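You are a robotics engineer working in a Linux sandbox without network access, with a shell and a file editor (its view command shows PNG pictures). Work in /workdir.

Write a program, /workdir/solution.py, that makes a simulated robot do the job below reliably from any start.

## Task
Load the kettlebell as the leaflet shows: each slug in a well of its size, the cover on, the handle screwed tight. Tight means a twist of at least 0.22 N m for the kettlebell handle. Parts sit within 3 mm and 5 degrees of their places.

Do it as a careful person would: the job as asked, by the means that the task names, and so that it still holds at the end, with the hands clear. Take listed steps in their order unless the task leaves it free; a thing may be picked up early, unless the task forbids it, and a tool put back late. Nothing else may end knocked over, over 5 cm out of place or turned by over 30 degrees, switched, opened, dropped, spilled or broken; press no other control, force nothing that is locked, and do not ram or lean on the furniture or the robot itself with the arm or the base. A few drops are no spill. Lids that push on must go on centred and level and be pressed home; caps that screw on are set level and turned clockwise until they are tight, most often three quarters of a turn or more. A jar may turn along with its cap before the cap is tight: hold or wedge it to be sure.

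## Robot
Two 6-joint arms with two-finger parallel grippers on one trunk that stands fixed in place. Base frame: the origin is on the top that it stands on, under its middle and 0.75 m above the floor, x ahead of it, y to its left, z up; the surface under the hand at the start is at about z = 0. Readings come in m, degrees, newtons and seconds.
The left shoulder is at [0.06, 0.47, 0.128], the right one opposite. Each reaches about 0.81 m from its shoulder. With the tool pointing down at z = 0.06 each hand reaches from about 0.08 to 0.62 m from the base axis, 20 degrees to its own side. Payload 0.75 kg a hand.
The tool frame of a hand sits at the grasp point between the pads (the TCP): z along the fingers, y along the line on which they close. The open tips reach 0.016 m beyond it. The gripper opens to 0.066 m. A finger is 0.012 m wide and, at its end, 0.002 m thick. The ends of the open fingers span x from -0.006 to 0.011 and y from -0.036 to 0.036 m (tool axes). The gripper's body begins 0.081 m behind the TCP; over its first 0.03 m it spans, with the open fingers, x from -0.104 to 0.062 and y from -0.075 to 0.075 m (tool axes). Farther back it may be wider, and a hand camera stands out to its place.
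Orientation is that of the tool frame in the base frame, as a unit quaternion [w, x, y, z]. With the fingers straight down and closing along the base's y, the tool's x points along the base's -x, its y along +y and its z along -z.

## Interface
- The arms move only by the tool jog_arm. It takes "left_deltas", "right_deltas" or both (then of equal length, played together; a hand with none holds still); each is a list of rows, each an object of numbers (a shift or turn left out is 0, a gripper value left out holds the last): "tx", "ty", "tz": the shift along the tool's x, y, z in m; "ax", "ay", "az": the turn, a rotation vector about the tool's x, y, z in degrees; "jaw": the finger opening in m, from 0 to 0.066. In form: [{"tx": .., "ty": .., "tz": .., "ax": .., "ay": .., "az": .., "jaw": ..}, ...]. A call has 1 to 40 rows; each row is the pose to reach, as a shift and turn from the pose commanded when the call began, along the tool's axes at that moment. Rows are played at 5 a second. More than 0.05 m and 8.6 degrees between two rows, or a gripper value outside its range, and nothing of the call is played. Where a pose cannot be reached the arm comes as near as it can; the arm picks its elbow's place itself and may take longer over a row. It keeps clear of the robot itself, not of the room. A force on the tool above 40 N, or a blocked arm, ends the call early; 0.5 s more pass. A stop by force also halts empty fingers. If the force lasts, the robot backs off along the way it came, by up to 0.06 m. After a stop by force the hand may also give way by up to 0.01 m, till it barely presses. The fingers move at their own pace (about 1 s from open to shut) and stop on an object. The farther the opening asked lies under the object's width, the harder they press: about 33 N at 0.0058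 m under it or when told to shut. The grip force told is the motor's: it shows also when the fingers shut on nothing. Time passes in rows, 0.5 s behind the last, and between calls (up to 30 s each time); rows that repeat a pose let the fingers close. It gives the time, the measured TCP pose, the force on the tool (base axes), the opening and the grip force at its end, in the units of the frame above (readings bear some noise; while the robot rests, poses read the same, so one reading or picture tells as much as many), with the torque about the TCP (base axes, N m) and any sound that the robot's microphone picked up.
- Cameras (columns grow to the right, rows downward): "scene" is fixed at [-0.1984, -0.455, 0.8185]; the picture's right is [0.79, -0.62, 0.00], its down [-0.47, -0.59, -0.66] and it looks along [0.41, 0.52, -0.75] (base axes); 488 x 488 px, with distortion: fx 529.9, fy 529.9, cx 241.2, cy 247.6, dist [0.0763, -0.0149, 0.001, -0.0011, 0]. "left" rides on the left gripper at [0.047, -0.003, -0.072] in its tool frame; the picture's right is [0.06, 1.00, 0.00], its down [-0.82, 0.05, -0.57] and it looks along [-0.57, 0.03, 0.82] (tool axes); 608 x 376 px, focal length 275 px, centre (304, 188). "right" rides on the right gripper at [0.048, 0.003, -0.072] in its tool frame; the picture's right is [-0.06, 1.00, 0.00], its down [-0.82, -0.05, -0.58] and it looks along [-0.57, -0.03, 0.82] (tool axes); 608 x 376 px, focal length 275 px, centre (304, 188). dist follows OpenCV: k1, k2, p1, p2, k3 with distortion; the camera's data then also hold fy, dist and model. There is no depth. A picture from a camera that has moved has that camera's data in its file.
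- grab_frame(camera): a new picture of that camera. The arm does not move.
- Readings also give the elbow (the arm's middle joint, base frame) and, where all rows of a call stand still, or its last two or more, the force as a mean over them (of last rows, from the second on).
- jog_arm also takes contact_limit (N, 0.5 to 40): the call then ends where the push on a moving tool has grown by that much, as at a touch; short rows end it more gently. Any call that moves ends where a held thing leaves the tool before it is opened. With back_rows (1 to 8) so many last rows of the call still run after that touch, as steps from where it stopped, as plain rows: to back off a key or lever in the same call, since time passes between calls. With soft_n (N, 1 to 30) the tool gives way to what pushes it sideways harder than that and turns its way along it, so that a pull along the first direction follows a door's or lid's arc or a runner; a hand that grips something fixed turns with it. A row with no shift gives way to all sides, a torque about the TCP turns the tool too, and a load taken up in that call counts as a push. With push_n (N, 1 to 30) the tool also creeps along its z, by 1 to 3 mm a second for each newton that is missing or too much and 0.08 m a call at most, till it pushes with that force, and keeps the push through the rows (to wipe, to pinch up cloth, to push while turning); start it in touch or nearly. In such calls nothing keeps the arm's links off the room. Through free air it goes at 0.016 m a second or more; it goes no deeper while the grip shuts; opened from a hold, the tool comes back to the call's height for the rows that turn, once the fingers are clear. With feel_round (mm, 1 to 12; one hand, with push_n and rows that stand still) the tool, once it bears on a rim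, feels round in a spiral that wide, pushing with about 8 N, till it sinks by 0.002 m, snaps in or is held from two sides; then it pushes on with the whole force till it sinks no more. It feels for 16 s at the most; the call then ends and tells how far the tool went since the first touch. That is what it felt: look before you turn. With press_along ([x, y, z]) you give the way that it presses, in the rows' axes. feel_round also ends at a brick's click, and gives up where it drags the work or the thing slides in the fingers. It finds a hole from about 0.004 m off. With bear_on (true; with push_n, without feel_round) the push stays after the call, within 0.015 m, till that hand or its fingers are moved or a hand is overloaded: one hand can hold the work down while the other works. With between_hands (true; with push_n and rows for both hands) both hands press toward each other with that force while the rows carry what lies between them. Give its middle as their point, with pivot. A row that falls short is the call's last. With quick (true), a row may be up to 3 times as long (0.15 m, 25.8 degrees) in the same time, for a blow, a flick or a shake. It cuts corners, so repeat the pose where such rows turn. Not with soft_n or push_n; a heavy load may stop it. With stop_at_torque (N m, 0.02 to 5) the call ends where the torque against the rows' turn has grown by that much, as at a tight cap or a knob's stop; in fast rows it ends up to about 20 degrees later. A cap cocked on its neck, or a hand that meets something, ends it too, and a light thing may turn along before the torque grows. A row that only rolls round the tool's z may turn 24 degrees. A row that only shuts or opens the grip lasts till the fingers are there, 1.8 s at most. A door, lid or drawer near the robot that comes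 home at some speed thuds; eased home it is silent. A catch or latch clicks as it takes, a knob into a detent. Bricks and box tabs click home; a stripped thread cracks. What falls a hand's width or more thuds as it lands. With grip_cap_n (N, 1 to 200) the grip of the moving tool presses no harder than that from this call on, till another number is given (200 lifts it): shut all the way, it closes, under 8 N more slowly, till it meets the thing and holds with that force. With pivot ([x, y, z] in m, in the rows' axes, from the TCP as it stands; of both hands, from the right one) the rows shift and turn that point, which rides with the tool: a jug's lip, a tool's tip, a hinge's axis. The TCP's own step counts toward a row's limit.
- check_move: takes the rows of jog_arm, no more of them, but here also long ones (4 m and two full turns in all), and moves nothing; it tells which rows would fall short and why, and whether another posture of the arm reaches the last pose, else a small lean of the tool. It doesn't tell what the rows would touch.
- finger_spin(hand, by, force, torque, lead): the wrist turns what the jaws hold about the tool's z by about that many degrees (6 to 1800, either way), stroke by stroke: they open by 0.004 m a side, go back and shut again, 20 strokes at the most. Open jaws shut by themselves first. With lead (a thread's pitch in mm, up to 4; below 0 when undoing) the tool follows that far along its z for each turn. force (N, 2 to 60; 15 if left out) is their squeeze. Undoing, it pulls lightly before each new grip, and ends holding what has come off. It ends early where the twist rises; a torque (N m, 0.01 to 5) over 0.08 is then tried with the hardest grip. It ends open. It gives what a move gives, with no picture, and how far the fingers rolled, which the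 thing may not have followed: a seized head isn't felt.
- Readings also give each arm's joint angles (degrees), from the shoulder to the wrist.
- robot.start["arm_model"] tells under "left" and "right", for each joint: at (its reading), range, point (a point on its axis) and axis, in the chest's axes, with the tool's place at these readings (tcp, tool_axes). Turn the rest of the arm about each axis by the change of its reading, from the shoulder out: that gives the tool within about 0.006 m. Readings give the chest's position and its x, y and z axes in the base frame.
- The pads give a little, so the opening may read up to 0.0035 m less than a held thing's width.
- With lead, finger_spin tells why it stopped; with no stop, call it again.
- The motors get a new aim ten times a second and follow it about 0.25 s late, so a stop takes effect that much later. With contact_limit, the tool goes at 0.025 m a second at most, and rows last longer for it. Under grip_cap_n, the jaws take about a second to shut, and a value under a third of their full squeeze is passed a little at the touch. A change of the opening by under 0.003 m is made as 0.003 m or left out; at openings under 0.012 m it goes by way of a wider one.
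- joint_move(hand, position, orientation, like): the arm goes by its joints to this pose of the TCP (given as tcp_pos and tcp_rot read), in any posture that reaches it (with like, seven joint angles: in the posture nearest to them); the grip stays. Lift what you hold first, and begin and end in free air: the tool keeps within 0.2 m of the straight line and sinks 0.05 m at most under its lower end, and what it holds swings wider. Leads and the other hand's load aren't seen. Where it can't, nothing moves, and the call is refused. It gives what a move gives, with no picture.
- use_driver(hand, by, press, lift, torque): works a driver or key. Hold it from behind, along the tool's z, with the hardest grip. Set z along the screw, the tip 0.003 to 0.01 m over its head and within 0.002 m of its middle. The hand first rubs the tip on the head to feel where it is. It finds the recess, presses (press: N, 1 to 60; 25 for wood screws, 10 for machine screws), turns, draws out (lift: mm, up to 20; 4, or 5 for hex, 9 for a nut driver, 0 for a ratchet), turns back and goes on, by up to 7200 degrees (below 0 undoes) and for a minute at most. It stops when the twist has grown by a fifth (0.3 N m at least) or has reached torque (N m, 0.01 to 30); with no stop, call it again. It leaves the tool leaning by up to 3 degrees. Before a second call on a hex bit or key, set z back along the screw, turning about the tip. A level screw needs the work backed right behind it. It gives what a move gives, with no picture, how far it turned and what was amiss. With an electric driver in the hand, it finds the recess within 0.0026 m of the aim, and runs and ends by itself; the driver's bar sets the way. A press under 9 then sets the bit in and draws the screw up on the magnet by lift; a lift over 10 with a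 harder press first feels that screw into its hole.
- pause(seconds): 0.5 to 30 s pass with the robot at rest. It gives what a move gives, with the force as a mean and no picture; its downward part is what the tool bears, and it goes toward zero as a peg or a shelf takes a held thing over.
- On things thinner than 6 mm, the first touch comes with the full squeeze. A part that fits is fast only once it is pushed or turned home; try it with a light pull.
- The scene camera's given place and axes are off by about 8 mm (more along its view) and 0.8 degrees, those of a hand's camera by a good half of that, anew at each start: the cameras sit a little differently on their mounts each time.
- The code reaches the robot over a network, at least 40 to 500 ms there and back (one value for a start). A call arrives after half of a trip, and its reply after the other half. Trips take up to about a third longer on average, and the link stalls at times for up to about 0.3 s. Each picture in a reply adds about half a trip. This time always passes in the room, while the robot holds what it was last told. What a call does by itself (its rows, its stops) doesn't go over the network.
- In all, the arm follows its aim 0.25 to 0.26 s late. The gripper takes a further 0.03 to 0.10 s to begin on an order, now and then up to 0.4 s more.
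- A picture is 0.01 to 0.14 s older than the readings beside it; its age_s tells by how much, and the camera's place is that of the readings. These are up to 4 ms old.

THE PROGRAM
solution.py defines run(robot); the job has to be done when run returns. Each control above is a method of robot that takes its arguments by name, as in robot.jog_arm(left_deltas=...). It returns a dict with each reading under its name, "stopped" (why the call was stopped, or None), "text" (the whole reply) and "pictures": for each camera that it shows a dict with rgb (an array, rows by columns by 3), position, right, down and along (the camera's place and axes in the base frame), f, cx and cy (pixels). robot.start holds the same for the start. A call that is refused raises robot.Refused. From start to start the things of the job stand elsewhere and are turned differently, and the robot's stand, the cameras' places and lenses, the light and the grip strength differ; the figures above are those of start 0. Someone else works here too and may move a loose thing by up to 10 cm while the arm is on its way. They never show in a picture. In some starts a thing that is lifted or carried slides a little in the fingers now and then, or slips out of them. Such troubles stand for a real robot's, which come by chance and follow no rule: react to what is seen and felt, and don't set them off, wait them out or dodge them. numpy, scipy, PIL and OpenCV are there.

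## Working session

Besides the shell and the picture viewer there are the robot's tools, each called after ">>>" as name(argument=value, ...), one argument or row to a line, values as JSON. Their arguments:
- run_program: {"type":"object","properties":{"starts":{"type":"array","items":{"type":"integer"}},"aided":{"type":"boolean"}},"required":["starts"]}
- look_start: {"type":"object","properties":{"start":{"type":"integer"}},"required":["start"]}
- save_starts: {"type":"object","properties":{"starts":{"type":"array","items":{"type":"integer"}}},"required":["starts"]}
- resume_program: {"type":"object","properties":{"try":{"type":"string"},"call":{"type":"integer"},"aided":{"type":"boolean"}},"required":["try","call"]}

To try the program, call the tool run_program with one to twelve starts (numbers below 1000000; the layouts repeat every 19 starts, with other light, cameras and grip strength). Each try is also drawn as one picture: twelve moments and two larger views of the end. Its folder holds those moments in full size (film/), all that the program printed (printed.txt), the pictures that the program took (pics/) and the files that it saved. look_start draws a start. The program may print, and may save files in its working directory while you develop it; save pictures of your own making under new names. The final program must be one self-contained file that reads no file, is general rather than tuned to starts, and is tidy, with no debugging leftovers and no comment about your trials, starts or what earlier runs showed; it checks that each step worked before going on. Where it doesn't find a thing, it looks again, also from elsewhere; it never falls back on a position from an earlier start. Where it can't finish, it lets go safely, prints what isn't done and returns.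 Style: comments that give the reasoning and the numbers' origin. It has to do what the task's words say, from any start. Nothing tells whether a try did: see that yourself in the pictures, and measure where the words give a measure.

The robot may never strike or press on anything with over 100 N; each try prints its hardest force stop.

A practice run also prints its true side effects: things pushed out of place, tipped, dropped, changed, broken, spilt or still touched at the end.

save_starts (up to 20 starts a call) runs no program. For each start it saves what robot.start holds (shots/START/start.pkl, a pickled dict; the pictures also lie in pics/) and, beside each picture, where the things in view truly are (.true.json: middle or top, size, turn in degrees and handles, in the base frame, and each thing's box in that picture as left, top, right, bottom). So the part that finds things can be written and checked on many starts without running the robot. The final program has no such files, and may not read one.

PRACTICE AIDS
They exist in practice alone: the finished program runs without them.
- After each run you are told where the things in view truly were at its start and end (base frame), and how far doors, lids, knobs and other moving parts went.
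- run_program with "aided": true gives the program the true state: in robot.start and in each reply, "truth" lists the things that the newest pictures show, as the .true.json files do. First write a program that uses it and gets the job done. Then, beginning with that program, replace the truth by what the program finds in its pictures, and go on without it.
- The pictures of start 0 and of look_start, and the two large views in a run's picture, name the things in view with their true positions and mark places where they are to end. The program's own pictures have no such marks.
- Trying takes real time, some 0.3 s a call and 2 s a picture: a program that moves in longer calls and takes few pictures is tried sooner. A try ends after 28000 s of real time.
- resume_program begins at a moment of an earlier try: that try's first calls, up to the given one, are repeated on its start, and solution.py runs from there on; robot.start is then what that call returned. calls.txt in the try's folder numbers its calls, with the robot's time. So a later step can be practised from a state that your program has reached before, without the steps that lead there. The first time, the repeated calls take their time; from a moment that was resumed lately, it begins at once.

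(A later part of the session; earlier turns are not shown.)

```bash
cd /workdir && cat src/80_job.py dev/x6.py dev/hooks.py build.sh use.sh; ls src
```

```text
# ---------------------------------------------------------------- the job

class Job(Bench):
    PARTS = ["steel slug"] * 3 + ["brass slug"] * 2 + ["cover", "handle"]  # in the leaflet's order
    HOVER = 25 * MM

    def missing(self):
        return collections.Counter(self.PARTS) - collections.Counter(part.name for part in self.fitted)

    def seats(self, part):
        """The free places on the body where the part belongs."""
        if isinstance(part, Slug):
            return np.array([well + (part.HALF - Body.DEPTH) * Z for well, radius in self.body.open_wells()
                             if 0 < radius - part.radius < 1.5 * MM])
        return scaled([Body.SHOULDER + Cover.TOP * isinstance(part, Handle)], Z)

    def plan_fitting(self, part):
        seats = self.body.pose @ Pose(p=self.seats(part) + 10 * MM * Z)
        return self.plan(part, *part.fitting_grips(), seats, np.zeros(len(seats)), part.CLEAR + self.HOVER - 10 * MM, part.TWIST)

    def advance(self):
        """Fit the next part, or bring one into a place from which that can be done."""
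        checkpoint(self)  # dev
        name = next(iter(self.missing()))
        parts = [part for part in self.loose if part.name == name]
        if not parts:
            raise Trouble(f"no {name} was found")
        transfers = list(filter(None, (self.plan_fitting(part) for part in parts if part.pose.tilt < 30 * DEG)))
        if transfers:
            return self.fit_part(min(transfers, key=lambda transfer: transfer.cost))
        for part in parts:
            if self.stand_up(part):
                return None
        raise Trouble(f"the {name} can't be reached")

    def stand_up(self, part):
        """Stand the part on a free spot from which it can be fitted; returns whether there is a way."""
        spots, costs = self.free_spots(part)
        before = part.pose
        for _ in range(6):
            transfer = self.plan(part, *part.moving_grips(), spots, costs, self.LIFT)
            if not transfer:
                return False
            part.pose = after = spots[transfer.goal] @ level(0 * Z, transfer.yaw)
            onward, part.pose = self.plan_fitting(part), before
            if onward:
                break
            costs[norm(spots.p - after.p) < 0.06] = np.inf
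        else:
            return False
        arm = transfer.arm
        self.pick(transfer)
        self.travel(arm, arm.links.angles((after @ transfer.grip).shifted(self.LIFT * Z)))
        self.measure(arm, [arm.picture()])
        self.put_down(arm, arm.holding_at(after.p))
        part.pose = Pose(swing(part.pose.axis, Z) @ part.pose.R, np.r_[part.pose.p[:2], after.p[2]])
        if not self.refit(part, [arm.picture()], np.array([0.5, 0.5, 4]), np.array([3, 3, 0.5]), (14, 10, 6, 4, 2)):
            raise Trouble(f"the {part.name} did not stay standing")
        truth(part.name)  # dev
        return True

    def side_views(self, arm, place, count):
        """Pictures of this place on the body, low enough to show the gap under a part."""
        points = self.body.pose @ (place + 0.07 * heading(circle(8)))
        views = []
        for _ in range(count):
            views.append(self.look(arm, points, 20 * DEG, views))
        return views

    def fit_part(self, transfer):
        arm, part = transfer.arm, transfer.part
        seat = self.seats(part)[transfer.goal]
        watcher = arm if isinstance(part, Slug) else self.other(arm)

        def over(height):
            return arm.holding_at(self.body.pose @ (seat + height * Z))

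        def offset():
            return self.body.pose.local(part.pose.p) - seat

        self.pick(transfer)
        arrival = self.body.pose @ level(seat + (part.CLEAR + self.HOVER) * Z, transfer.yaw)
        self.travel(arm, arm.links.angles(arrival @ transfer.grip))
        for _ in range(6):
            arm.line(over(part.ENTRY + 18 * MM), 0.3)
            # Cover and handle hide their seats from the camera of the hand that holds them.
            views = [arm.picture()] if watcher is arm else self.side_views(watcher, seat + 0.01 * Z, 2)
            self.follow_body(views)
            self.measure(arm, views)
            truth(part.name, "body")  # dev
            arm.creep(over(part.ENTRY + 3 * MM), -Z, 0.7 * MM)
            # The arm is so soft that it presses with under 10 N if the part catches on the rim.
            arm.line(over(part.ENTRY - 11 * MM), 0.1)
            log("in", offset() / MM - part.ENTRY / MM * Z, arm.force)  # dev
            if offset()[2] < part.ENTRY - 4 * MM:
                break
        else:
            raise Trouble(f"the {part.name} would not go in")
        if part.TWIST:
            hub = Pose(p=part.pose.p)
            arm.follow(hub @ level(scaled(np.linspace(0, -2 * MM, 12), Z), np.linspace(0, -part.TWIST, 12)) @ hub.inverse() @ arm.tool, 0.7)
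        else:
            for height in (part.ENTRY / 3, 0, -3 * MM):
                arm.line(over(height), 0.15)
                log("down", offset() / MM, arm.force)  # dev
                if offset()[2] < (6 if watcher is arm else 1) * MM:
                    break
        log("home", offset() / MM, arm.force)  # dev
        self.release(arm)
        self.loose.remove(part)
        self.fitted[part] = Pose(frame(Z, part.pose.R[:, 0] @ self.body.pose.R), seat + (6 * MM * Z if part.TWIST else 0))
        self.body.filled.append(seat)
        self.place_body(self.body.pose)
        views = [watcher.picture()]
        self.follow_body(views)
        seen = copy.copy(part)
        fit({seen: seen.play(2, np.array([1, 1, 5]))}, views, (8, 5, 3, 2), solids=self.screens(part, watcher))
        log("seated", part.pose.step_to(seen.pose) / U)  # dev
        truth(part.name, "body")  # dev
        self.park(self.other(arm))

    # ---- screwing

    RISE = 45 * MM
    ROLL = Linkage.HIGH[5]

    def fork(self, handle):
        """A hand and its pose astride the bar, as upright as its reach allows, its last joint at zero."""
        bar = handle.pose @ (Handle.BAR * Z)
        arm = min(self.arms, key=lambda arm: norm(arm.links.shoulder - bar))
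        back = unit((arm.links.shoulder - bar) * [1, 1, 0])
        for lean in np.arange(0, 25, 2) * DEG:
            pose = Pose(frame(-np.cos(lean) * Z - np.sin(lean) * back, back), bar).backed(-4 * MM)
            if arm.links.room(arm.links.angles(pose.backed(self.RISE))) > 0:
                return arm, pose
        raise Trouble("the handle is out of reach")
from sol import *
def screw(J):
    handle=list(J.fitted)[-1]; arm,fork=J.fork(handle); J.park(J.other(arm)); L=arm.links
    J.travel(arm,L.angles(fork.backed(J.RISE))); log('fork',arm.side,180-fork.tilt/DEG)
    for k in range(12):
        checkpoint(J)
        J.follow_body([arm.picture()],15,(30,20,12,8,4,2,2)); truth('handle','body')
        fork=Pose(fork.R,handle.pose@(Handle.BAR*Z)).backed(-4*MM)
        bar=handle.pose.R[:,0]@arm.tool.R; now=L.sense*arm.q[5]
        sq=(now+np.arctan2(bar[1],bar[0])+J.ROLL)%np.pi-J.ROLL; arm.roll(sq-now)
        entry=Pose(frame(fork.axis,arm.tool.R[:,0]),fork.p); arm.creep(entry,entry.axis,2*MM,3)
        stop=arm.roll(J.ROLL-sq,10*DEG,stop_at_torque=0.25); went=L.sense*arm.q[5]-sq
        log('stroke',k,sq/DEG,went/DEG,'tz',arm.torque@arm.read.axis,arm.force,(arm.tool.p-entry.p)/MM,arm.opening/MM)
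        J.place_body(J.body.pose@level(0*Z,-max(went-52*DEG,0)))
        if stop: break
        arm.roll(-50*DEG); arm.line(arm.tool.backed(J.RISE),0.5)
    checkpoint(J)
    for k in range(8):
        arm.picture(); truth('handle','body'); log('j6',L.sense*arm.q[5]/DEG,'tz',arm.torque@arm.read.axis,arm.force)
        if L.sense*arm.q[5]>165*DEG: break
        arm.roll(6*DEG,2*DEG)
def run(robot):
    J=Job(Proxy(robot)); J.survey(J.missing())
    while J.missing(): J.advance()
    checkpoint(J); screw(J)


# ---- dev hooks: log.txt and dNNN.jpg overlays in the run's folder
import os as _os, pickle as _pickle
U = np.array([DEG] * 3 + [MM] * 3)
STATE = dict(calls=0, shots=0, truth={}, time=0, quiet=False)
def _fmt(x):
    if isinstance(x, (float, np.floating)): return f"{x:.3f}" if abs(x) < 0.1 else f"{x:.2f}" if abs(x) < 10 else f"{x:.1f}"
    if isinstance(x, (list, tuple, np.ndarray)): return "[" + " ".join(_fmt(y) for y in x) + "]"
    return str(x)
def log(*a):
    if STATE['quiet']: return print(*(_fmt(x) for x in a)) if STATE['quiet'] == 'print' else None
    with open("log.txt", "a") as f: f.write(f"{STATE['calls']} " + " ".join(_fmt(x) for x in a) + "\n")
def overlay(view, things, solids, scale=2):
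    im = cv2.resize((255 * (np.clip(view.rgb, 0, 255) / 255) ** 0.7).astype(np.uint8)[..., ::-1], None, fx=scale, fy=scale, interpolation=cv2.INTER_CUBIC)
    for t in things:
        e = Edges(t, view, list(things) + list(solids), 2); u, _ = view.project(t.pose @ e.local)
        for p, k in zip(u, e.matched()): cv2.circle(im, tuple(np.round((p * scale - 0.5) * 4).astype(int)), 8, (0, 255, 0) if k else (0, 0, 255), -1, cv2.LINE_AA, 2)
    return im
def show(views, things, solids=()):
    if STATE['quiet']: return
    for k, v in enumerate(views[:3]):
        im = overlay(v, things, solids); cv2.putText(im, str(STATE['calls']), (5, 40), 0, 1.5, (0, 255, 255), 3)
        cv2.imwrite(f"d{STATE['calls']:04d}_{things[0].name[:2]}{k}.jpg", im, [cv2.IMWRITE_JPEG_QUALITY, 80])
def truth(*names):
    log("   truth", [(t['name'].split()[1], np.array(t['centre']) * 1000, t.get('yaw'), t.get('tilt')) for t in STATE['truth'] or [] if any(n in t['name'] for n in names)])
def checkpoint(job):
    if not STATE['quiet']: _pickle.dump(job, open(f"state_{STATE['calls']:04d}.pkl", "wb"))
def restore(robot, run, call):
    job = _pickle.load(open(f"/workdir/runs/{run}/state_{call:04d}.pkl", "rb")); STATE['calls'] = call; p = Proxy(robot)
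    for a in job.arms: a.robot = p
    return job
def _none(): return None
class Proxy:
    def __init__(s, robot):
        s._r = robot; s.start = robot.start; s.Refused = robot.Refused; STATE['truth'] = robot.start.get('truth')
        _pickle.dump((STATE['calls'], 'start', {}, dict(robot.start)), open("rec.pkl", "ab"))
    def __reduce_ex__(s, p): return (_none, ())
    def __getattr__(s, name):
        def call(**k):
            r = getattr(s._r, name)(**k); STATE['calls'] += 1
            with open("rec.pkl", "ab") as f: _pickle.dump((STATE['calls'], name, k, dict(r)), f)
            if r.get('truth'): STATE['truth'] = r['truth']
            extra = [l for l in r['text'].split('\n') if name != 'grab_frame' and not l.startswith(('left', 'right', 'chest', 'time_s'))]
            if extra: log("   >>", " | ".join(extra)[:300].replace("; the commanded pose now lies on the row's line, as far along as the tool got", ""))
            return r
        return call
#!/bin/sh
# build.sh dev/sol.py : dev build (keeps "# dev" lines, adds dev/hooks.py).  build.sh : final solution.py (dev lines stripped)
cd /workdir
cat src/[0-9]*.py dev/hooks.py > dev/sol.py; python3 -m py_compile dev/sol.py
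if [ -z "$1" ]; then cat src/[0-9]*.py | grep -v '# dev$' > solution.py; python3 -m py_compile solution.py; fi
#!/bin/sh
# use.sh NAME : solution.py becomes a stub that runs dev/NAME.py
cd /workdir; ./build.sh dev/sol.py; printf "import sys; sys.path.insert(0,'/workdir/dev')\nfrom $1 import run\n" > solution.py
10_geometry.py
20_things.py
30_arm_model.py
40_vision.py
50_search.py
55_parts.py
60_arm.py
70_bench.py
80_job.py
```

```bash
cd /workdir && cat src/30_arm_model.py src/40_vision.py
```

```text
# ---------------------------------------------------------------- the arms' geometry

def about(axis, angles):
    """Rotation matrices about y (1) or z (2), for any array of angles."""
    c, s, o = np.cos(angles), np.sin(angles), np.zeros_like(angles)
    rows = [c, o, s, o, o + 1, o, -s, o, c] if axis == 1 else [c, -s, o, s, c, o, o, o, o + 1]
    return np.stack(rows, -1).reshape(np.shape(angles) + (3, 3))


class Linkage:
    """One arm's links, and how its true tool pose differs from the one that is read."""

    # Joint limits (radians) with room for the soft joints' lag. The elbow stays
    # bent and the wrist stays off its singular, straight pose.
    LOW = np.array([-150, -90, 35, -160, 20, -168]) * DEG
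    HIGH = np.array([150, 64, 160, 160, 120, 168]) * DEG
    # What calibration finds, by the spread that each part has: joint zeros,
    # give under gravity (per N m, joints 2 to 5), the foot's pose, the hand's pose.
    SPREAD = np.r_[np.array([1, 0.7, 0.7, 4, 2, 3]) * DEG, np.array([0.3, 0.3, 0.5, 0.5]) * DEG,
                   slack(0.3, 5), slack(0.2, 0.5)]

    def __init__(self, model, chest):
        points = np.array(model["point"]) + chest
        self.shoulder = points[1]
        self.upper = norm(points[3] - points[1])
        self.fore = norm(points[5] - points[3])
        self.hand = norm(model["tcp"] + chest - points[5])
        self.sense = np.sign(model["axis"][0][2])  # the two arms count their rolls oppositely
        upper = points[3] - points[1]
        azimuth = self.sense * model["at"][0] * DEG
        self.crook = np.arctan2(upper @ heading(azimuth), upper[2]) - model["at"][1] * DEG
        self.error = np.zeros(len(self.SPREAD))

    def frames(self, q):
        """Tool axes, then elbow, wrist and TCP, for joint angles q (..., 6)."""
        waist = about(2, self.sense * q[..., 0])
        fore = waist @ about(1, q[..., 1] + q[..., 2])
        R = fore @ about(2, self.sense * q[..., 3]) @ about(1, q[..., 4]) @ about(2, self.sense * q[..., 5])
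        elbow = self.shoulder + self.upper * (waist @ about(1, q[..., 1] + self.crook))[..., 2]
        wrist = elbow + self.fore * fore[..., 2]
        return R, elbow, wrist, wrist + self.hand * R[..., 2]

    def forward(self, q):
        R, _, _, tcp = self.frames(q)
        return Pose(R, tcp)

    def angles(self, pose):
        """Joint angles (elbow up) for tool poses, limits unchecked."""
        wrist = pose.p - self.hand * pose.axis - self.shoulder
        azimuth = np.arctan2(wrist[..., 1], wrist[..., 0])
        cosine = (norm(wrist) ** 2 - self.upper ** 2 - self.fore ** 2) / (2 * self.upper * self.fore)
        bend = np.arccos(np.clip(cosine, -1, 1))
        lean = (np.arctan2(norm(wrist[..., :2]), wrist[..., 2])
                - np.arctan2(self.fore * np.sin(bend), self.upper + self.fore * np.cos(bend)))
        M = np.swapaxes(about(2, azimuth) @ about(1, lean + bend), -1, -2) @ pose.R
        return np.stack([self.sense * azimuth, lean - self.crook, bend + self.crook,
                         self.sense * np.arctan2(M[..., 1, 2], M[..., 0, 2]),
                         np.arccos(np.clip(M[..., 2, 2], -1, 1)),
                         self.sense * np.arctan2(M[..., 2, 1], -M[..., 2, 0])], -1)

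    def room(self, q):
        """The least angle left to any joint limit; negative outside them."""
        return np.minimum(q - self.LOW, self.HIGH - q).min(-1)

    def torques(self, q):
        """What the arm's own weight puts on joints 2 to 5 (N m)."""
        R, elbow, wrist, _ = self.frames(q)
        # Weights (N) of the upper arm, the forearm and the hand, at their middles.
        loads = [(8, (self.shoulder + elbow) / 2), (7, (elbow + wrist) / 2), (7, wrist + 0.08 * R[..., 2])]
        across = heading(self.sense * q[..., 0] + np.pi / 2)
        roll = self.sense * unit(wrist - elbow)
        pitch = Pose(turn(roll * q[..., 3:4])) @ across
        return np.stack([sum(weight * np.cross(middle - joint, axis)[..., 2] for weight, middle in loads[first:])
                         for axis, joint, first in ((across, self.shoulder, 0), (across, elbow, 1),
                                                    (roll, wrist, 2), (pitch, wrist, 2))], -1)

    def true_pose(self, q, error=None):
        """Where the tool really is when the motors read q."""
        error = self.error if error is None else error
        true = q + error[..., :6]
        true[..., 1:5] += error[..., 6:10] * self.torques(q)
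        foot = Pose(p=self.shoulder)
        return foot.stepped(error[..., 10:16]) @ foot.inverse() @ self.forward(true).stepped(error[..., 16:])

    def angles_for(self, pose):
        """The readings at which the tool really has this pose."""
        q = self.angles(pose)
        for _ in range(5):
            q = self.angles(self.forward(q) @ self.true_pose(q).inverse() @ pose)
        return q


# ---------------------------------------------------------------- pictures and edge fitting

def camera_pose(picture):
    u, _, v = np.linalg.svd(np.column_stack([picture["right"], picture["down"], picture["along"]]))
    return Pose(u @ v, picture["position"])


class View:
    """A hand camera's picture with the arm's state when it was taken."""

    def __init__(self, arm, picture, opening):
        self.arm, self.opening = arm, opening
        self.rgb = cv2.GaussianBlur(picture["rgb"].astype(np.float32), (0, 0), 0.6)
        self.focal, self.centre = picture["f"], np.array([picture["cx"], picture["cy"]])
        self.size = np.array(self.rgb.shape[1::-1])
        # The camera's pose is given with more digits than the TCP's.
        self.q = arm.links.angles(camera_pose(picture) @ arm.given_mount.inverse())
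        self.wobble = np.zeros(6)  # the tool's departure from the arm's model in this picture
        self.hidden = np.zeros(self.rgb.shape[:2], bool)
        self.place()

    def place(self):
        self.tool = self.arm.links.true_pose(self.q).stepped(self.wobble)
        self.camera = self.tool @ self.arm.mount

    def mask_fingers(self):
        mask = np.zeros(self.rgb.shape[:2], np.uint8)
        for hull, side in itertools.product(Fingers.HULLS, (1, -1)):
            pixels, _ = self.project(self.tool @ ((hull * MM + self.opening / 2 * Y) * [1, side, 1]))
            cv2.fillConvexPoly(mask, cv2.convexHull(np.round(pixels).astype(np.int32)), 1)
        self.hidden = cv2.dilate(mask, np.ones((7, 7), np.uint8)) > 0

    def project(self, points):
        local = self.camera.local(points)
        depth = np.maximum(local[..., 2], 1e-3)
        return self.focal * local[..., :2] / depth[..., None] + self.centre, depth

    def cells(self, pixels):
        """Row and column indices of the pixels, kept inside the picture."""
        return (np.clip(pixels[..., 1], 0, self.size[1] - 1).astype(np.intp),
                np.clip(pixels[..., 0], 0, self.size[0] - 1).astype(np.intp))

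    def shows(self, pixels):
        inside = ((pixels > 3) & (pixels < self.size - 3)).all(-1)
        return inside & ~self.hidden[self.cells(pixels)]

    def sample(self, pixels):
        """Colours at an array (a, b, 2) of pixels; a pixel's middle lies at +0.5."""
        return cv2.remap(self.rgb, (pixels - 0.5).astype(np.float32), None, cv2.INTER_CUBIC,
                         borderMode=cv2.BORDER_REPLICATE)


def in_sight(eye, points, solids):
    """Whether the sight lines from the points to the eye pass all the solids."""
    steps = np.cumsum(np.linspace(2, 13, 20)) * MM
    toward = eye - points
    line = points[:, None] + np.minimum(steps, norm(toward)[:, None])[..., None] * unit(toward)[:, None]
    free = np.ones(len(points), bool)
    for solid in solids:
        free[free] = solid.distance(line[free]).min(1) > -0.5 * MM
    return free


class Edges:
    """A thing's visible outline in one view, matched to the edges that the picture has."""

    FAINTEST = 2.5  # grey levels per pixel; the cameras' grain stays under this

    def __init__(self, thing, view, solids, span):
        self.thing, self.view = thing, view
        local, normals, tones = thing.outline(view)
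        points = thing.pose @ local
        pixels, _ = view.project(points)
        keep = view.shows(pixels)
        keep[keep] = in_sight(view.camera.p, points[keep], {thing, *solids})
        self.local, self.normals = local[keep], normals[keep] @ thing.pose.R.T
        across = self.normals @ view.camera.R[:, :2]
        self.across, self.gain = unit(across), view.focal / (norm(across) + 1e-9)
        self.found, self.strength = self.search(pixels[keep], tones[keep], span)

    def search(self, pixels, tones, span):
        """The best edge within `span` pixels across the outline, to a fraction of a pixel."""
        if not len(pixels):
            return pixels, np.zeros(0)
        offsets = np.arange(-span - 1, span + 1.01, 0.5)
        line = pixels[:, None] + offsets[:, None] * self.across[:, None]
        along = self.across[:, None, ::-1] * [1, -1]
        before, middle, after = (self.view.sample(line + k * along) for k in (-1.2, 0, 1.2))
        colours = (before + middle + after) / 3
        change = colours[:, 2:] - colours[:, :-2]
        slope = np.where(tones.any(1)[:, None], (change * tones[:, None]).sum(-1), norm(change))
        inner = slope[:, 1:-1]
        peaks = (inner >= slope[:, 2:]) & (inner > slope[:, :-2]) & self.view.shows(line[:, 2:-2])
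        # An edge that runs more than about 20 degrees askew belongs to something else.
        askew = np.abs(((after - before)[:, 1:-1] * unit(change)).sum(-1)) / 2.4 > 0.36 * norm(change)
        peaks &= ~askew[:, 1:-1]
        # Of several edges the nearer one counts for more.
        merit = np.where(peaks, inner * np.exp(-(offsets[2:-2] / span) ** 2), 0)
        best, rows = merit.argmax(1), np.arange(len(pixels))
        a, b, c = (slope[rows, best + k] for k in range(3))
        offset = offsets[best + 2] + 0.25 * np.clip((a - c) / np.minimum(a - 2 * b + c, -1e-6), -1, 1)
        return pixels + offset[:, None] * self.across, np.where(merit.max(1) > 0, b, 0)

    def misses(self):
        """Pixels from the found edges to the outline, and their change per metre of a point's shift."""
        pixels, depth = self.view.project(self.thing.pose @ self.local)
        return ((pixels - self.found) * self.across).sum(1), self.normals * (self.gain / depth)[:, None]

    def matched(self, within=1.0):
        return (np.abs(self.misses()[0]) < within) & (self.strength > self.FAINTEST)


def fit(free, views, spans, fixed=(), solids=(), wobble=None, calibrate=False):
    """Move things until their outlines lie on the pictures' edges.

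    free: {thing: how far its pose may stray (see `slack`)}. The outlines of
    `fixed` things count too, while `solids` only hide. With `wobble` each view
    may depart that far from its arm's model; with `calibrate` the models are
    fitted as well. `spans` are the search widths, coarse to fine. Returns the
    last round's Edges.
    """
    spreads = dict(free)
    if wobble is not None:
        spreads.update({view: wobble for view in views})
    if calibrate:
        spreads.update({view.arm.links: Linkage.SPREAD for view in views})
    ends = np.cumsum([len(spread) for spread in spreads.values()])
    columns = {key: slice(end - len(spreads[key]), end) for key, end in zip(spreads, ends)}
    scale = np.concatenate(list(spreads.values()))
    origins = {thing: thing.pose for thing in free}
    state = np.concatenate([np.zeros(6) if key in free else key.wobble if key in views else key.error
                            for key in spreads])
    everything = {*free, *fixed, *solids}

    def rates(pose, points, pull):
        return np.hstack([np.cross(points - pose.p, pull) @ pose.R, pull @ pose.R])

    def model_rates(view):
        links = view.arm.links
        nudged = links.true_pose(view.q, links.error + 1e-5 * np.eye(len(links.error)))
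        return links.true_pose(view.q).step_to(nudged).T / 1e-5

    chains = {view: model_rates(view) for view in views} if calibrate else {}
    for span in spans:
        found = [Edges(thing, view, everything, span) for view in views for thing in (*free, *fixed)]
        noise = max(0.4, span / 4)
        for _ in range(3):
            matrix, vector = np.diag(scale ** -2.0), state / scale ** 2
            for edges in found:
                thing, view = edges.thing, edges.view
                miss, pull = edges.misses()
                points = thing.pose @ edges.local
                rows = np.zeros((len(miss), len(state)))
                if thing in free:
                    rows[:, columns[thing]] = rates(thing.pose, points, pull)
                if view in columns:
                    rows[:, columns[view]] = -rates(view.tool, points, pull)
                if calibrate:
                    rows[:, columns[view.arm.links]] = -rates(view.tool, points, pull) @ chains[view]
                # Faint edges count less, and far-off ones (clutter) hardly at all.
                weight = np.clip(edges.strength / Edges.FAINTEST - 0.7, 0, 3) / 3
                weight = weight / (noise ** 2 + miss ** 2) / (1 + (miss / (3 * noise)) ** 2)
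                matrix += rows.T @ (rows * weight[:, None])
                vector += rows.T @ (miss * weight)
            state = state - scale * np.linalg.solve(matrix * np.outer(scale, scale), vector * scale)
            for key, part in columns.items():
                if key in free:
                    key.pose = origins[key].stepped(state[part])
                elif key in views:
                    key.wobble = state[part]
                else:
                    key.error = state[part]
            if wobble is not None:
                for view in views:
                    view.place()
    return found


def agreement(found, thing=None, view=None):
    """The share of the outline that lies on an edge, and how many points of it show."""
    hits = np.concatenate([[]] + [e.matched() for e in found
                                  if thing in (None, e.thing) and view in (None, e.view)])
    return hits.sum() / max(len(hits), 1), len(hits)
```

```bash
cd /workdir && cat src/50_search.py src/55_parts.py
```

```text
# ---------------------------------------------------------------- finding things

# Things are looked for in front of the trunk, as far as the hands reach.
AREA = np.array([[-0.02, -0.46], [0.62, 0.46]])


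def plan_view(view, height, cell):
    """The picture redrawn on the level plane at this height: colours, validity, places."""
    xs, ys = (np.arange(low, high, cell) for low, high in AREA.T)
    places = np.stack(np.broadcast_arrays(xs[:, None], ys, height), -1)
    pixels, _ = view.project(places)
    return view.sample(pixels), view.shows(pixels), places


def tealness(rgb):
    return (rgb[..., 1] + rgb[..., 2]) / 2 - rgb[..., 0]


def correlate(image, kernel):
    return cv2.filter2D(image.astype(np.float32), -1, kernel.astype(np.float32), borderType=cv2.BORDER_CONSTANT)


def kernel_places(radius, cell):
    steps = np.arange(-int(radius / cell), int(radius / cell) + 1) * cell
    return np.stack(np.broadcast_arrays(steps[:, None], steps, 0.0), -1)


def spot_body(view):
    """Score and pose of the best teal disc with five holes; its turn is known to a fifth."""
    cell = 2 * MM
    rgb, valid, places = plan_view(view, Body.HEIGHT, cell)
    teal = np.clip(tealness(rgb), 0, None) * valid
    teal = np.minimum(teal / max(np.percentile(teal, 99.7), 30), 1)
    spots = kernel_places(Body.LIP, cell)
    best = (0, None)
    for yaw in np.arange(0, 72, 6) * DEG:
        to_well = norm(spots[..., None, :] - level(0 * Z, yaw) @ Body.WELLS).min(-1)
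        holes, face = to_well < 10 * MM, (to_well > 16 * MM) & (norm(spots) < Body.LIP)
        # Hidden parts count against it, so that half a shape can't pass for the whole.
        score = correlate(teal, face / face.sum()) - correlate(np.where(valid, teal, 0.5), holes / holes.sum())
        if score.max() > best[0]:
            best = (score.max(), level(places.reshape(-1, 3)[score.argmax()], yaw))
    return best


def sort_wells(body, views):
    """Turn the body by fifths until its large and small wells lie as in the pictures."""
    def merit(pose):
        body.pose = pose
        found = [Edges(body, view, (), 1.5) for view in views]
        return sum(e.strength[e.matched()].sum() for e in found)

    body.pose = max([body.pose.stepped(np.r_[k * 72 * DEG * Z, 0, 0, 0]) for k in range(5)], key=merit)


def spot_board(views):
    """The pose at which the board's outline best parts grey from wood."""
    cell = 4 * MM
    total, count = 0, 0
    for view in views:
        rgb, valid, places = plan_view(view, BOARD_TOP / 2, cell)
        warmth = (rgb[..., 0] - rgb[..., 2]) / (rgb[..., 0] + rgb[..., 2] + 20)
        valid &= (tealness(rgb) < 25) & (rgb.max(-1) > 70)
        total, count = total + np.clip(warmth, -0.1, 0.35) * valid, count + valid
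    seen = count > 0
    warmth = total / np.maximum(count, 1)
    warmth = (warmth - warmth[seen].mean()) * seen
    spots = kernel_places(0.32, cell)
    best = (-np.inf, None)
    for yaw in np.arange(-30, 31, 2) * DEG:
        beyond = (np.abs(level(0 * Z, yaw).local(spots)[..., :2]) - Board.HALF).max(-1)
        score = correlate(warmth, np.sign(beyond) * (np.abs(beyond) < 0.02) - 0.2 * (beyond < 0))
        if score.max() > best[0]:
            best = (score.max(), level(places.reshape(-1, 3)[score.argmax()] + BOARD_TOP / 2 * Z, yaw))
    return best[1]


def find_mount(arm, views):
    """Set the camera's true mount from where the fingers appear in it."""
    shown = []
    for opening in {round(view.opening, 2) for view in views}:
        group = [view for view in views if round(view.opening, 2) == opening]
        # The fingers are the one dark thing that stays put from picture to picture.
        steady = copy.copy(group[0])
        steady.rgb = np.minimum(np.percentile([v.rgb for v in group], 70, axis=0), 150).astype(np.float32)
        steady.camera, steady.hidden = arm.given_mount, np.zeros_like(steady.hidden)
        shown.append(steady)
    fingers = Fingers(Pose())
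    found = fit({fingers: slack(1, 8)}, shown, (40, 25, 15, 8, 4, 2, 2))
    arm.mount = fingers.pose.inverse() @ arm.given_mount
    for view in views:
        view.place()
        view.mask_fingers()
    return agreement(found)[0]


def calibrate(views):
    """Fit the arms' models to the body's wells and the board's edges; returns those two."""
    sightings = sorted(((*spot_body(view), view) for view in views), key=lambda s: -s[0])
    if sightings[0][0] < 0.35:
        raise Trouble("the kettlebell's body was not seen")
    body = Body(sightings[0][1])
    anchors = []
    for score, pose, view in sightings:
        # Uncalibrated, a hand's camera misplaces things by a few centimetres.
        if score < 0.35 or norm(pose.p - body.pose.p) > 0.08:
            continue
        fifths = np.round(pose.step_to(body.pose)[2] / (72 * DEG))
        seen = Body(pose.stepped(np.r_[fifths * 72 * DEG * Z, 0, 0, 0]))
        view.wobble = view.tool.step_to(body.pose @ seen.pose.inverse() @ view.tool)
        view.place()
        anchors.append(view)
    fit({}, anchors, (5,), fixed=[body], wobble=slack(4, 20))
    sort_wells(body, anchors)
    flat = slack([0, 0, 10], [30, 30, 0])
    fit({}, anchors, (4, 2), fixed=[body], wobble=slack(4, 20))
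    fit({body: flat}, anchors, (3, 2, 2), wobble=slack(0.15, 0.4), calibrate=True)
    for view in views:
        view.place()
    board = Board(spot_board(anchors))
    fit({board: flat}, views, (10, 6), solids=[body])
    found = fit({body: flat, board: flat}, views, (8, 5, 3, 2, 2), wobble=slack(0.1, 0.3), calibrate=True)
    return body, board, found


# ---------------------------------------------------------------- finding the loose parts

UNSEEN, DARK, TEAL, GREY, WOOD, BRASS, RED = COLOURS = range(7)


def board_colour(board, views):
    """The board is neutral grey, so its colour tells a camera's cast and brightness."""
    x, y = combinations(*np.linspace(-0.9 * Board.HALF, 0.9 * Board.HALF, 20).T)
    pixels = [view.project(board.pose @ np.c_[x, y, 0 * x])[0] for view in views]
    return np.median(np.vstack([v.rgb[v.cells(p[v.shows(p)])] for v, p in zip(views, pixels)]), axis=0)


def colour_map(view):
    """Each pixel's class. Warmth is about -0.5 on teal, 0 on grey, 0.27 on wood, 0.8 on brass."""
    red, green, blue = np.moveaxis(view.rgb / view.arm.grey, -1, 0)
    warmth = (red - blue) / (red + blue + 0.1)
    # Closing bridges the pale streak of a highlight.
    brass = cv2.morphologyEx(np.uint8(warmth > 0.44), cv2.MORPH_CLOSE, np.ones((7, 7))) > 0
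    reddish = (warmth > 0.2) & (green - blue < 0.25 * (red - blue))
    return np.select([view.hidden, warmth < -0.2, reddish, brass & (red > 0.25), red < 0.5, warmth < 0.16],
                     [UNSEEN, TEAL, RED, BRASS, DARK, GREY], WOOD)


def edge_maps(view, count=8):
    """For each direction, where an edge that faces that way lies within two pixels."""
    dx, dy = (cv2.Sobel(view.rgb, -1, *order, scale=1 / 8) for order in ((1, 0), (0, 1)))
    slopes = np.array([norm(dx * np.cos(angle) + dy * np.sin(angle)) for angle in circle(count) / 2], np.float32)
    strong = np.clip(slopes / Edges.FAINTEST - 1, 0, 2) / 2 * (slopes > 0.93 * slopes.max(0))
    return np.array([cv2.dilate(layer, np.ones((5, 5), np.uint8)) for layer in strong])


class Finder:
    """Proposes poses from the colours that many views show at each place, and tests them on the edges."""

    CELL = 4 * MM
    ENOUGH = 0.42  # share of an outline that must lie on edges

    def __init__(self, views, board, solids):
        self.views, self.board, self.solids = views, board, list(solids)
        self.low = np.r_[AREA[0], 0]
        axes = (np.arange(low, high, self.CELL) for low, high in zip(self.low, np.r_[AREA[1], 0.13]))
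        self.places = np.stack(np.meshgrid(*axes, indexing="ij"), -1)
        votes = np.zeros((self.places[..., 0].size, len(COLOURS)), np.float32)
        self.colours = [colour_map(view) for view in views]
        for view, colours in zip(views, self.colours):
            pixels, depth = view.project(self.places.reshape(-1, 3))
            shown = np.flatnonzero(view.shows(pixels))
            votes[shown, colours[view.cells(pixels[shown])]] += self.weight(depth[shown])
        self.votes = votes.reshape(self.places.shape[:3] + (-1,))
        self.edges = [edge_maps(view) for view in views]

    @staticmethod
    def weight(depth):
        return np.minimum(0.3 / depth, 1) ** 2

    def share(self, colour, hiding=()):
        """For each cell, the colour's share of the views in which nothing hides the cell."""
        return self.votes[..., colour] / (np.delete(self.votes, hiding, -1).sum(-1) + 0.2)

    def lookup(self, volume, poses, points):
        """The volume's mean at these points of a thing, for each of its poses."""
        cells = (poses[:, None] @ points - self.low) / self.CELL
        return map_coordinates(volume, np.moveaxis(cells, -1, 0), order=1, mode="nearest").mean(-1)

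    def open_places(self, mask, stride=1):
        places = self.places[::stride, ::stride, ::stride][mask[::stride, ::stride, ::stride]]
        return places[self.gap(places) > 4 * MM]

    def gap(self, points):
        return np.min([solid.distance(points, exact=0.02) for solid in self.solids], axis=0)

    def tested(self, thing, poses, score, count, apart):
        """Fitted copies of the thing, each with its merit, from the best poses that differ."""
        results, scores = [], score(poses)
        marks = poses[:, None] @ scaled([-0.4, 0.4], thing.reach * Z)
        nudges = np.random.default_rng(0).normal(size=(200, 6)) * np.linspace(0, 1, 200)[:, None] ** 0.5
        for _ in range(count):
            if not len(scores) or scores.max() < 0.25:
                break
            trial = copy.copy(thing)
            trial.pose = poses[scores.argmax()]
            scores = np.where(norm(marks - marks[scores.argmax()]).max(-1) < apart, 0, scores)
            # The grid is coarse; climbing the score first gets the edge fit near enough.
            for size in (1, 0.7, 0.5, 0.3):
                steps = size * nudges * thing.play(6, 3)
                trial.pose = trial.pose.stepped(steps[np.argsort(-score(trial.pose.stepped(steps)))[:8]].mean(0))
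            views = nearest_views(self.views, trial.pose.p, 8)
            share, points = agreement(fit({trial: trial.play(8, 4)}, views, trial.spans, solids=self.solids))
            results.append((share * points / (points + 10), trial))
        return results

    def take(self, results, wanted):
        """The best results that don't overlap anything; from now on they count as solids."""
        taken = []
        for merit, thing in sorted(results, key=lambda result: -result[0]):
            overlap = (thing.balls[:, 3] - self.gap(thing.pose @ thing.balls[:, :3])).max()
            if len(taken) < wanted and merit > self.ENOUGH and overlap < 6 * MM:
                thing.merit = merit  # dev
                taken.append(thing)
                self.solids.append(thing)
        return taken

    def leaflet(self):
        """It stands beyond the board, where the wood ends."""
        x, y, yaw = combinations(np.arange(0.13, 0.3, 0.004), np.arange(-0.12, 0.121, 0.01), np.arange(-16, 17, 2) * DEG)
        poses = self.board.pose @ level(np.c_[x, y, 0 * x - BOARD_TOP], yaw)

        def border(inset):
            foot = scaled(np.linspace(-0.19, 0.19, 20), Y) + inset * (unit(Leaflet.TOP) if inset > 0 else X)
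            rising = scaled(np.linspace(0.03, 0.3, 6), Leaflet.TOP)
            return np.vstack([foot] + [rising + side * (Leaflet.HALF_WIDTH - inset) * Y for side in (1, -1)])

        wood = self.share(WOOD)
        scores = self.lookup(wood, poses, border(-7 * MM)) - self.lookup(wood, poses, border(7 * MM))
        leaflet = Leaflet(poses[scores.argmax()])
        fit({leaflet: slack([0, 0, 2], [4, 8, 0])}, self.views, (5, 3), solids=self.solids)
        self.solids.append(leaflet)
        return leaflet

    def cloth(self):
        """Whatever red thing lies about, as balls to keep off."""
        places = self.open_places(self.share(RED) > 0.75, 4)
        return [Balls(places, np.full(len(places), 2 * self.CELL))] if len(places) else []

    def cover(self):
        teal = self.share(TEAL, [DARK])
        middles = self.open_places(minimum_filter(teal, (11, 11, 1)) > 0.6, 2)
        leans = turn(np.vstack([0 * Z, 10 * DEG * heading(circle(8))]))
        place, lean = combinations(np.flatnonzero(middles[:, 2] < 0.05), range(len(leans)))
        poses = Pose(leans[lean], middles[place]).backed(18 * MM)
        rings = [np.vstack([r * MM * heading(circle(12)) + z * MM * Z for r, z in sizes])
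                 for sizes in (((58, 4), (54, 24)), ((70, 6), (58, 38)))]

        def score(poses):
            return self.lookup(teal, poses, rings[0]) - self.lookup(teal, poses, rings[1])

        return self.take(self.tested(Cover(), poses, score, 3, 6 * MM), 1)

    def handle(self):
        dark = self.share(DARK, [TEAL])
        hubs = self.open_places(minimum_filter(dark, 3) > 0.6, 2)
        place, yaw, tilt = combinations(np.flatnonzero(hubs[:, 2] < 0.05), circle(36), np.array([0, 74, 82, 90, 98, 106]) * DEG)
        poses = (level(hubs[place], yaw) @ Pose(turn(scaled(tilt, X)))).backed(Handle.HUB_TOP / 2)
        hole = np.array([[x, 0, z] for x in (-0.03, 0, 0.03) for z in (0.055, 0.075)])
        cored = gaussian_filter(dark, 1.5)  # greatest along the tube's middle

        def score(poses):
            return self.lookup(cored, poses, Handle.LOOP) - 0.5 * self.lookup(dark, poses, hole)

        return self.take(self.tested(Handle(), poses, score, 6, 15 * MM), 1)

    def slugs(self, metal, wanted):
        """They may stand, lie, or lean on something."""
        slug, results = Slug(metal), []
        if metal == "brass":
            colour = self.share(BRASS, [DARK, TEAL])
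        else:  # on the table, steel mirrors the wood
            colour = self.share(GREY, [DARK, TEAL]) + 0.5 * self.share(WOOD, [DARK, TEAL])
        inside = np.vstack([0.7 * slug.radius * heading(circle(4)) + z * Z for z in (-0.03, 0, 0.03)])

        def score(poses):
            return self.edge_scores(slug, poses) * self.lookup(colour, poses, inside)

        for tilt, count in ((0, wanted + 3), (90, wanted + 3), (78, 2), (63, 2), (48, 2), (33, 2)):
            results += self.tested(slug, self.resting(slug, tilt * DEG, colour), score, count, 12 * MM)
        return self.take(results, wanted)

    def resting(self, slug, tilt, colour):
        """Poses of this tilt, on the board or the table, at which the colour is right."""
        height = slug.HALF * np.cos(tilt) + slug.radius * np.sin(tilt)
        places = self.places[:, :, 0].reshape(-1, 3) + height * Z
        places = np.vstack([places, places + BOARD_TOP * Z])
        places = places[self.lookup(colour, Pose(p=places), scaled([0, slug.HALF * np.cos(tilt)], Z)) > 0.56]
        places = places[self.gap(places) > slug.radius - 4 * MM]
        place, yaw = combinations(np.arange(len(places)), circle(30)[:1 if tilt == 0 else 15 if tilt > 85 * DEG else 30])
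        poses = level(places[place], yaw) @ Pose(turn(tilt * Y))
        # It rests on its middle when lying or standing, else on its lower end.
        foot = poses.p - poses.axis * slug.HALF * (tilt < 85 * DEG)
        poses = poses[np.abs(poses.p[:, 2] - height - self.board.ground(foot)) < 1 * MM]
        return poses[self.lookup(colour, poses, scaled([-0.028, -0.014, 0.014, 0.028], Z)) > 0.56]

    def edge_scores(self, slug, poses):
        """For many poses at once, how much of a slug's silhouette has an edge of the right direction."""
        total, weights = np.zeros(len(poses)), np.full(len(poses), 0.5)
        for view, colours, edges in zip(self.views, self.colours, self.edges):
            pixels, depth = view.project(poses.p)
            shown = np.flatnonzero(view.shows(pixels) & (colours[view.cells(pixels)] > TEAL))
            middle, axis = poses.p[shown], poses.axis[shown]
            sight = unit(middle - view.camera.p)
            side = unit(np.cross(axis, sight))
            ahead = np.cross(side, axis) * np.sign((axis * sight).sum(1))[:, None]
            cap = np.cross(side, sight)
            marks = [(along * axis + way * slug.radius * side, side) for along in (-0.024, 0, 0.024) for way in (1, -1)]
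            marks += 2 * [(way * (slug.HALF * axis - slug.radius * ahead), cap) for way in (1, -1)]
            for offset, normal in marks:
                across = normal @ view.camera.R[:, :2]
                layer = np.round(np.arctan2(across[:, 1], across[:, 0]) / np.pi * len(edges)).astype(int) % len(edges)
                hit = edges[(layer, *view.cells(view.project(middle + offset)[0]))]
                total[shown] += self.weight(depth[shown]) * hit / len(marks)
            weights[shown] += self.weight(depth[shown])
        return total / weights


def nearest_views(views, point, count):
    shown = [view for view in views if view.shows(view.project(point)[0])]
    return sorted(shown, key=lambda view: norm(view.camera.p - point))[:count]
```

```bash
cd /workdir && cat dev/off.py dev/dry.py dev/collect.py dev/par.sh dev/t8.py dev/tile.py; ls runs; ls; du -sh runs; df -h . | tail -1
```

```text
import sys; sys.path.insert(0,'/workdir/dev')
from sol import *
import pickle,time
np.set_printoptions(precision=2,suppress=True,linewidth=180)
START=pickle.load(open('/workdir/shots/0/start.pkl','rb'))
class FakeRobot: start=START
def FakeArm(h): return Arm(FakeRobot,h)
def draw(view,things,solids=(),scale=2,crop=None,gamma=0.7):
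    im=cv2.resize((255*(np.clip(view.rgb,0,255)/255)**gamma).astype(np.uint8)[...,::-1],None,fx=scale,fy=scale,interpolation=cv2.INTER_CUBIC)
    allp=[]
    for t in things:
        e=Edges(t,view,list(things)+list(solids),2); u,_=view.project(t.pose@e.local); m=e.matched(); allp.append(u)
        for p,k in zip(u,m): cv2.circle(im,tuple(np.round((p*scale-0.5)*4).astype(int)),7,(0,255,0) if k else (0,0,255),-1,cv2.LINE_AA,2)
    if crop:
        u=np.vstack(allp); c=((u.min(0)+u.max(0))/2*scale) if len(u) else np.array([100,100])
        im=cv2.getRectSubPix(im,(crop,crop),(float(round(c[0])),float(round(c[1]))))
    return im
def tile(ims,cols,out):
    h=max(i.shape[0] for i in ims); w=max(i.shape[1] for i in ims); S=np.zeros((((len(ims)-1)//cols+1)*h,cols*w,3),np.uint8)
    for k,i in enumerate(ims): S[k//cols*h:k//cols*h+i.shape[0],k%cols*w:k%cols*w+i.shape[1]]=i
    cv2.imwrite(out,S)
def load5(run):
    log=pickle.load(open(f'/workdir/runs/{run}/log.pkl','rb')); arms={h:FakeArm(h) for h in ('left','right')}
    views=[View(arms[l['hand']],l['pic'],l['read'][l['hand']+'_opening']) for l in log[1:] if l['read'][l['hand']+'_opening']>0.01]
    return arms,views,log[0]['truth']
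import glob,os
def survey(run):
    """calibrated views of a saved survey (calibration cached)"""
    d=glob.glob(f'/workdir/runs/{run}')[0]; start,log,g=pickle.load(open(d+'/survey.pkl','rb'))
    class Rb: pass
    Rb.start=start; arms={h:Arm(Rb,h) for h in ('left','right')}
    views=[View(arms[l['hand']],l['pic'],l['opening']) for l in log]
    T={}
    for l in log+[start,g]:
        for t in l.get('truth') or []: T[t['name'],tuple(np.round(t['centre'],2))]=t
    T=list(T.values())
    if os.path.exists(d+'/calib.pkl'):
        A,W,bp,op=pickle.load(open(d+'/calib.pkl','rb'))
        for h,(m,e) in A.items(): arms[h].mount,arms[h].links.error=m,e
        for v,w in zip(views,W): v.wobble=w; v.place(); v.mask_fingers()
        body,board=Body(bp),Board(op)
    else:
        for a in arms.values(): find_mount(a,[v for v in views if v.arm is a])
        body,board,f=calibrate(views); print(run,agreement(f,body),agreement(f,board))
        pickle.dump(({h:(a.mount,a.links.error) for h,a in arms.items()},[v.wobble for v in views],body.pose,board.pose),open(d+'/calib.pkl','wb'))
    return arms,views,T,body,board
RUNS=[os.path.basename(os.path.dirname(p)) for p in sorted(glob.glob('/workdir/runs/*/survey.pkl'))]
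def gauge(T,body):
    b=[t for t in T if t['name']=='kettlebell body'][0]
    return body.pose@level(np.r_[b['centre'][:2],Body.HEIGHT],b['yaw']*DEG).inverse()
PAL=np.array([[255,0,255],[0,0,0],[160,160,0],[200,200,200],[120,180,220],[0,220,255],[0,0,255]],np.uint8)
def greys(arms,views,board):
    for a in arms.values(): a.grey=board_colour(board,[v for v in views if v.arm is a])
STATE['quiet']=True
def records(run):
    out=[]
    with open(glob.glob(f'/workdir/runs/{run}/rec.pkl')[0],'rb') as f:
        while True:
            try:
                c,n,k,r=pickle.load(f); last={**(out[-1][3] if out else {}),**r}; out.append((c,n,k,last))
            except EOFError: return out
def state(run,call): return pickle.load(open(glob.glob(f'/workdir/runs/{run}/state_{call:04d}.pkl')[0],'rb'))
def rec_views(run,arms,mask=True):
    V={}
    for c,name,k,r in records(run):
        if name=='grab_frame' and k['camera']!='scene':
            a=[a for a in arms if a.side==k['camera']][0]; v=View(a,r['pictures'][a.side],r[a.side+'_opening']); v.truth=r.get('truth'); v.reply=r; V[c]=v
            if mask: v.mask_fingers()
    return V
def to_survey(run):
    """write survey.pkl from a recorded run so that survey(run) works"""
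    R=records(run); log=[dict(hand=k['camera'],pic=r['pictures'][k['camera']],opening=r[k['camera']+'_opening'],truth=r.get('truth')) for c,n,k,r in R if n=='grab_frame'][:16]
    pickle.dump((R[0][3],log,{}),open(f'/workdir/runs/{run}/survey.pkl','wb'))
"""kinematic dry run of the planning on saved surveys / true layouts"""
from off import *
import sol,traceback
def play(self,readings,jaw=None,**o):
    Q=np.vstack([self.q,readings]); s=self.links.forward(Q[:-1]).step_to(self.links.forward(Q[1:])); STATE['calls']+=1; STATE['time']+=0.2*len(readings)+0.7
    if norm(s[:,:2]).max()>6.5*DEG or norm(s[:,3:]).max()>0.036: print('   big row',norm(s[:,:3]).max()/DEG,norm(s[:,3:]).max())
    if self.links.room(readings).min()<-8*DEG: print('   beyond limit',readings[self.links.room(readings).argmin()]/DEG,traceback.extract_stack()[-4].name)
    self.q=readings[-1]; self.reply=dict(self.reply,stopped=None)
    if jaw is not None: self.opening=min(max(jaw,self.want),0.066)
    if self.load: self.load.pose=self.tool@self.grip
Arm.play=play
class FV:
    def __init__(s,a): s.arm=a; s.camera=a.tool@a.mount
Arm.picture=lambda a:FV(a)
Bench.refit=lambda *a,**k:True; Bench.follow_body=lambda *a,**k:None; sol.fit=lambda *a,**k:[]
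pick=Bench.pick
def p2(s,t): t.arm.want=t.part.width; s.trace.append(f"{t.part.name[:2]}{t.arm.side[0].upper()}{180-t.grip.tilt/DEG:.0f}:{t.cost:.1f}"); pick(s,t)
Bench.pick=p2
def job_of(r):
    arms,views,T,body,board=survey(r); found,lf,cl=pickle.load(open(f'/workdir/runs/{r}/found.pkl','rb'))
    J=Job(FakeRobot); J.body,J.board,J.loose=body,board,found; J.fixtures=[Level(0),Trunk(Pose()),board,lf,*cl]; J.trace=[]
    for a in J.arms: a.q=Arm.PARKED.copy()
    return J
if __name__=='__main__':
  for r in sys.argv[1:]:
    J=job_of(r); t0=time.time(); STATE['calls']=STATE['time']=0
    try:
        while J.missing(): J.advance()
        J.park()
    except Trouble as e: J.trace.append('TROUBLE '+str(e)+' '+'>'.join(f.name for f in traceback.extract_tb(e.__traceback__)[2:]))
    print(r[4:],*J.trace,STATE['calls'],round(STATE['time']),round(time.time()-t0),flush=True)
from off import *
for r in sys.argv[1:]:
    arms,views,T,body,board=survey(r); greys(arms,views,board)
    F=Finder(views,board,[Level(0),board,body,Trunk(Pose())]); lf=F.leaflet(); cl=F.cloth()
    found=F.cover()+F.handle()+F.slugs('brass',2)+F.slugs('steel',3)
    pickle.dump((found,lf,cl),open(f'/workdir/runs/{r}/found.pkl','wb')); print(r,len(found),[round(t.merit,2) for t in found])
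#!/bin/bash
# par.sh script.py : runs it on all saved surveys, on two cores
cd /workdir; ./build.sh dev/sol.py; cd dev; export OMP_NUM_THREADS=1
R=($(ls -d ../runs/${2:-*}/survey.pkl | cut -d/ -f3)); n=$(( (${#R[@]}+1)/2 ))
python3 $1 ${R[@]:0:$n} > /tmp/a.txt 2>&1 & python3 $1 ${R[@]:$n} > /tmp/b.txt 2>&1; wait; cat /tmp/a.txt /tmp/b.txt
from off import *
def setup(run,st,c,name):
    J=state(run,st); V=rec_views(run,J.arms); ks=[k for k in V if k<=c][-2:]; vs=[V[k] for k in ks]; a=J.other(vs[0].arm)
    for b in J.arms: b.note(vs[-1].reply)
    part=[t for t in J.loose if t.name==name][0]; T={t['name'].split()[1]:t for t in vs[-1].truth}
    rel=np.array(T[name]['centre'])-T['body']['centre']; part.pose=level(np.r_[J.body.pose.p[:2]+rel[:2],T[name]['centre'][2]-{'cover':.0225,'handle':.062}[name]],T[name]['yaw']*DEG)
    a.load=part; a.grip=a.tool.inverse()@part.pose
    return J,vs,a,part,rel
CASES=[('012_start20',175,191,'cover'),('012_start17',147,161,'cover'),('012_start34',180,195,'cover'),('012_start17',173,189,'handle'),('012_start34',208,223,'handle')]
if __name__=='__main__':
  ims=[]
  for case in CASES:
    J,vs,a,part,rel=setup(*case); whole=Assembly(J.body,J.fitted); S=J.screens(J.body,*J.fitted,vs[0].arm,part)
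    f=fit({part:part.play(3,3)},vs,(10,8,6,4,3,2,2),fixed=[whole],solids=S,wobble=slack(0.7,3))
    print(case,[np.round(agreement(f,t,v),2) for t in (whole,part) for v in vs],[v.wobble/U for v in vs],(part.pose.p-J.body.pose.p)[:2]/MM,rel[:2]/MM)
    ims+=[draw(v,[whole,part],S,scale=1.7,crop=530) for v in vs]
  tile([ims[k] for k in (0,1,2,6,8,9)],3,'/workdir/v/a.png')
import sys,cv2,numpy as np
cols=int(sys.argv[1]); ims=[cv2.imread(f) for f in sys.argv[2:]]; w=1600//cols
ims=[cv2.resize(i,(w,int(i.shape[0]*w/i.shape[1])),interpolation=cv2.INTER_AREA) for i in ims]; h=max(i.shape[0] for i in ims)
S=np.zeros((((len(ims)-1)//cols+1)*h,cols*w,3),np.uint8)
for k,i in enumerate(ims): S[k//cols*h:k//cols*h+i.shape[0],k%cols*w:k%cols*w+w]=i
cv2.imwrite('/workdir/v/a.jpg',S,[cv2.IMWRITE_JPEG_QUALITY,90])
002_start2
003_start0
004_start17
004_start3
004_start5
005_start10
005_start13
005_start2
005_start25
006_start2
007_start2
008_start20
008_start23
008_start24
008_start26
008_start30
008_start31
008_start32
008_start33
008_start34
008_start37
009_start17
010_start16
010_start17
010_start9
011_start17
012_start17
012_start20
012_start34
build.sh
dev
pics
runs
shots
solution.py
src
start0
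tools_sheet.py
use.sh
v
774M	runs
/dev/vda        252G  2.2G   79G   3% /
```

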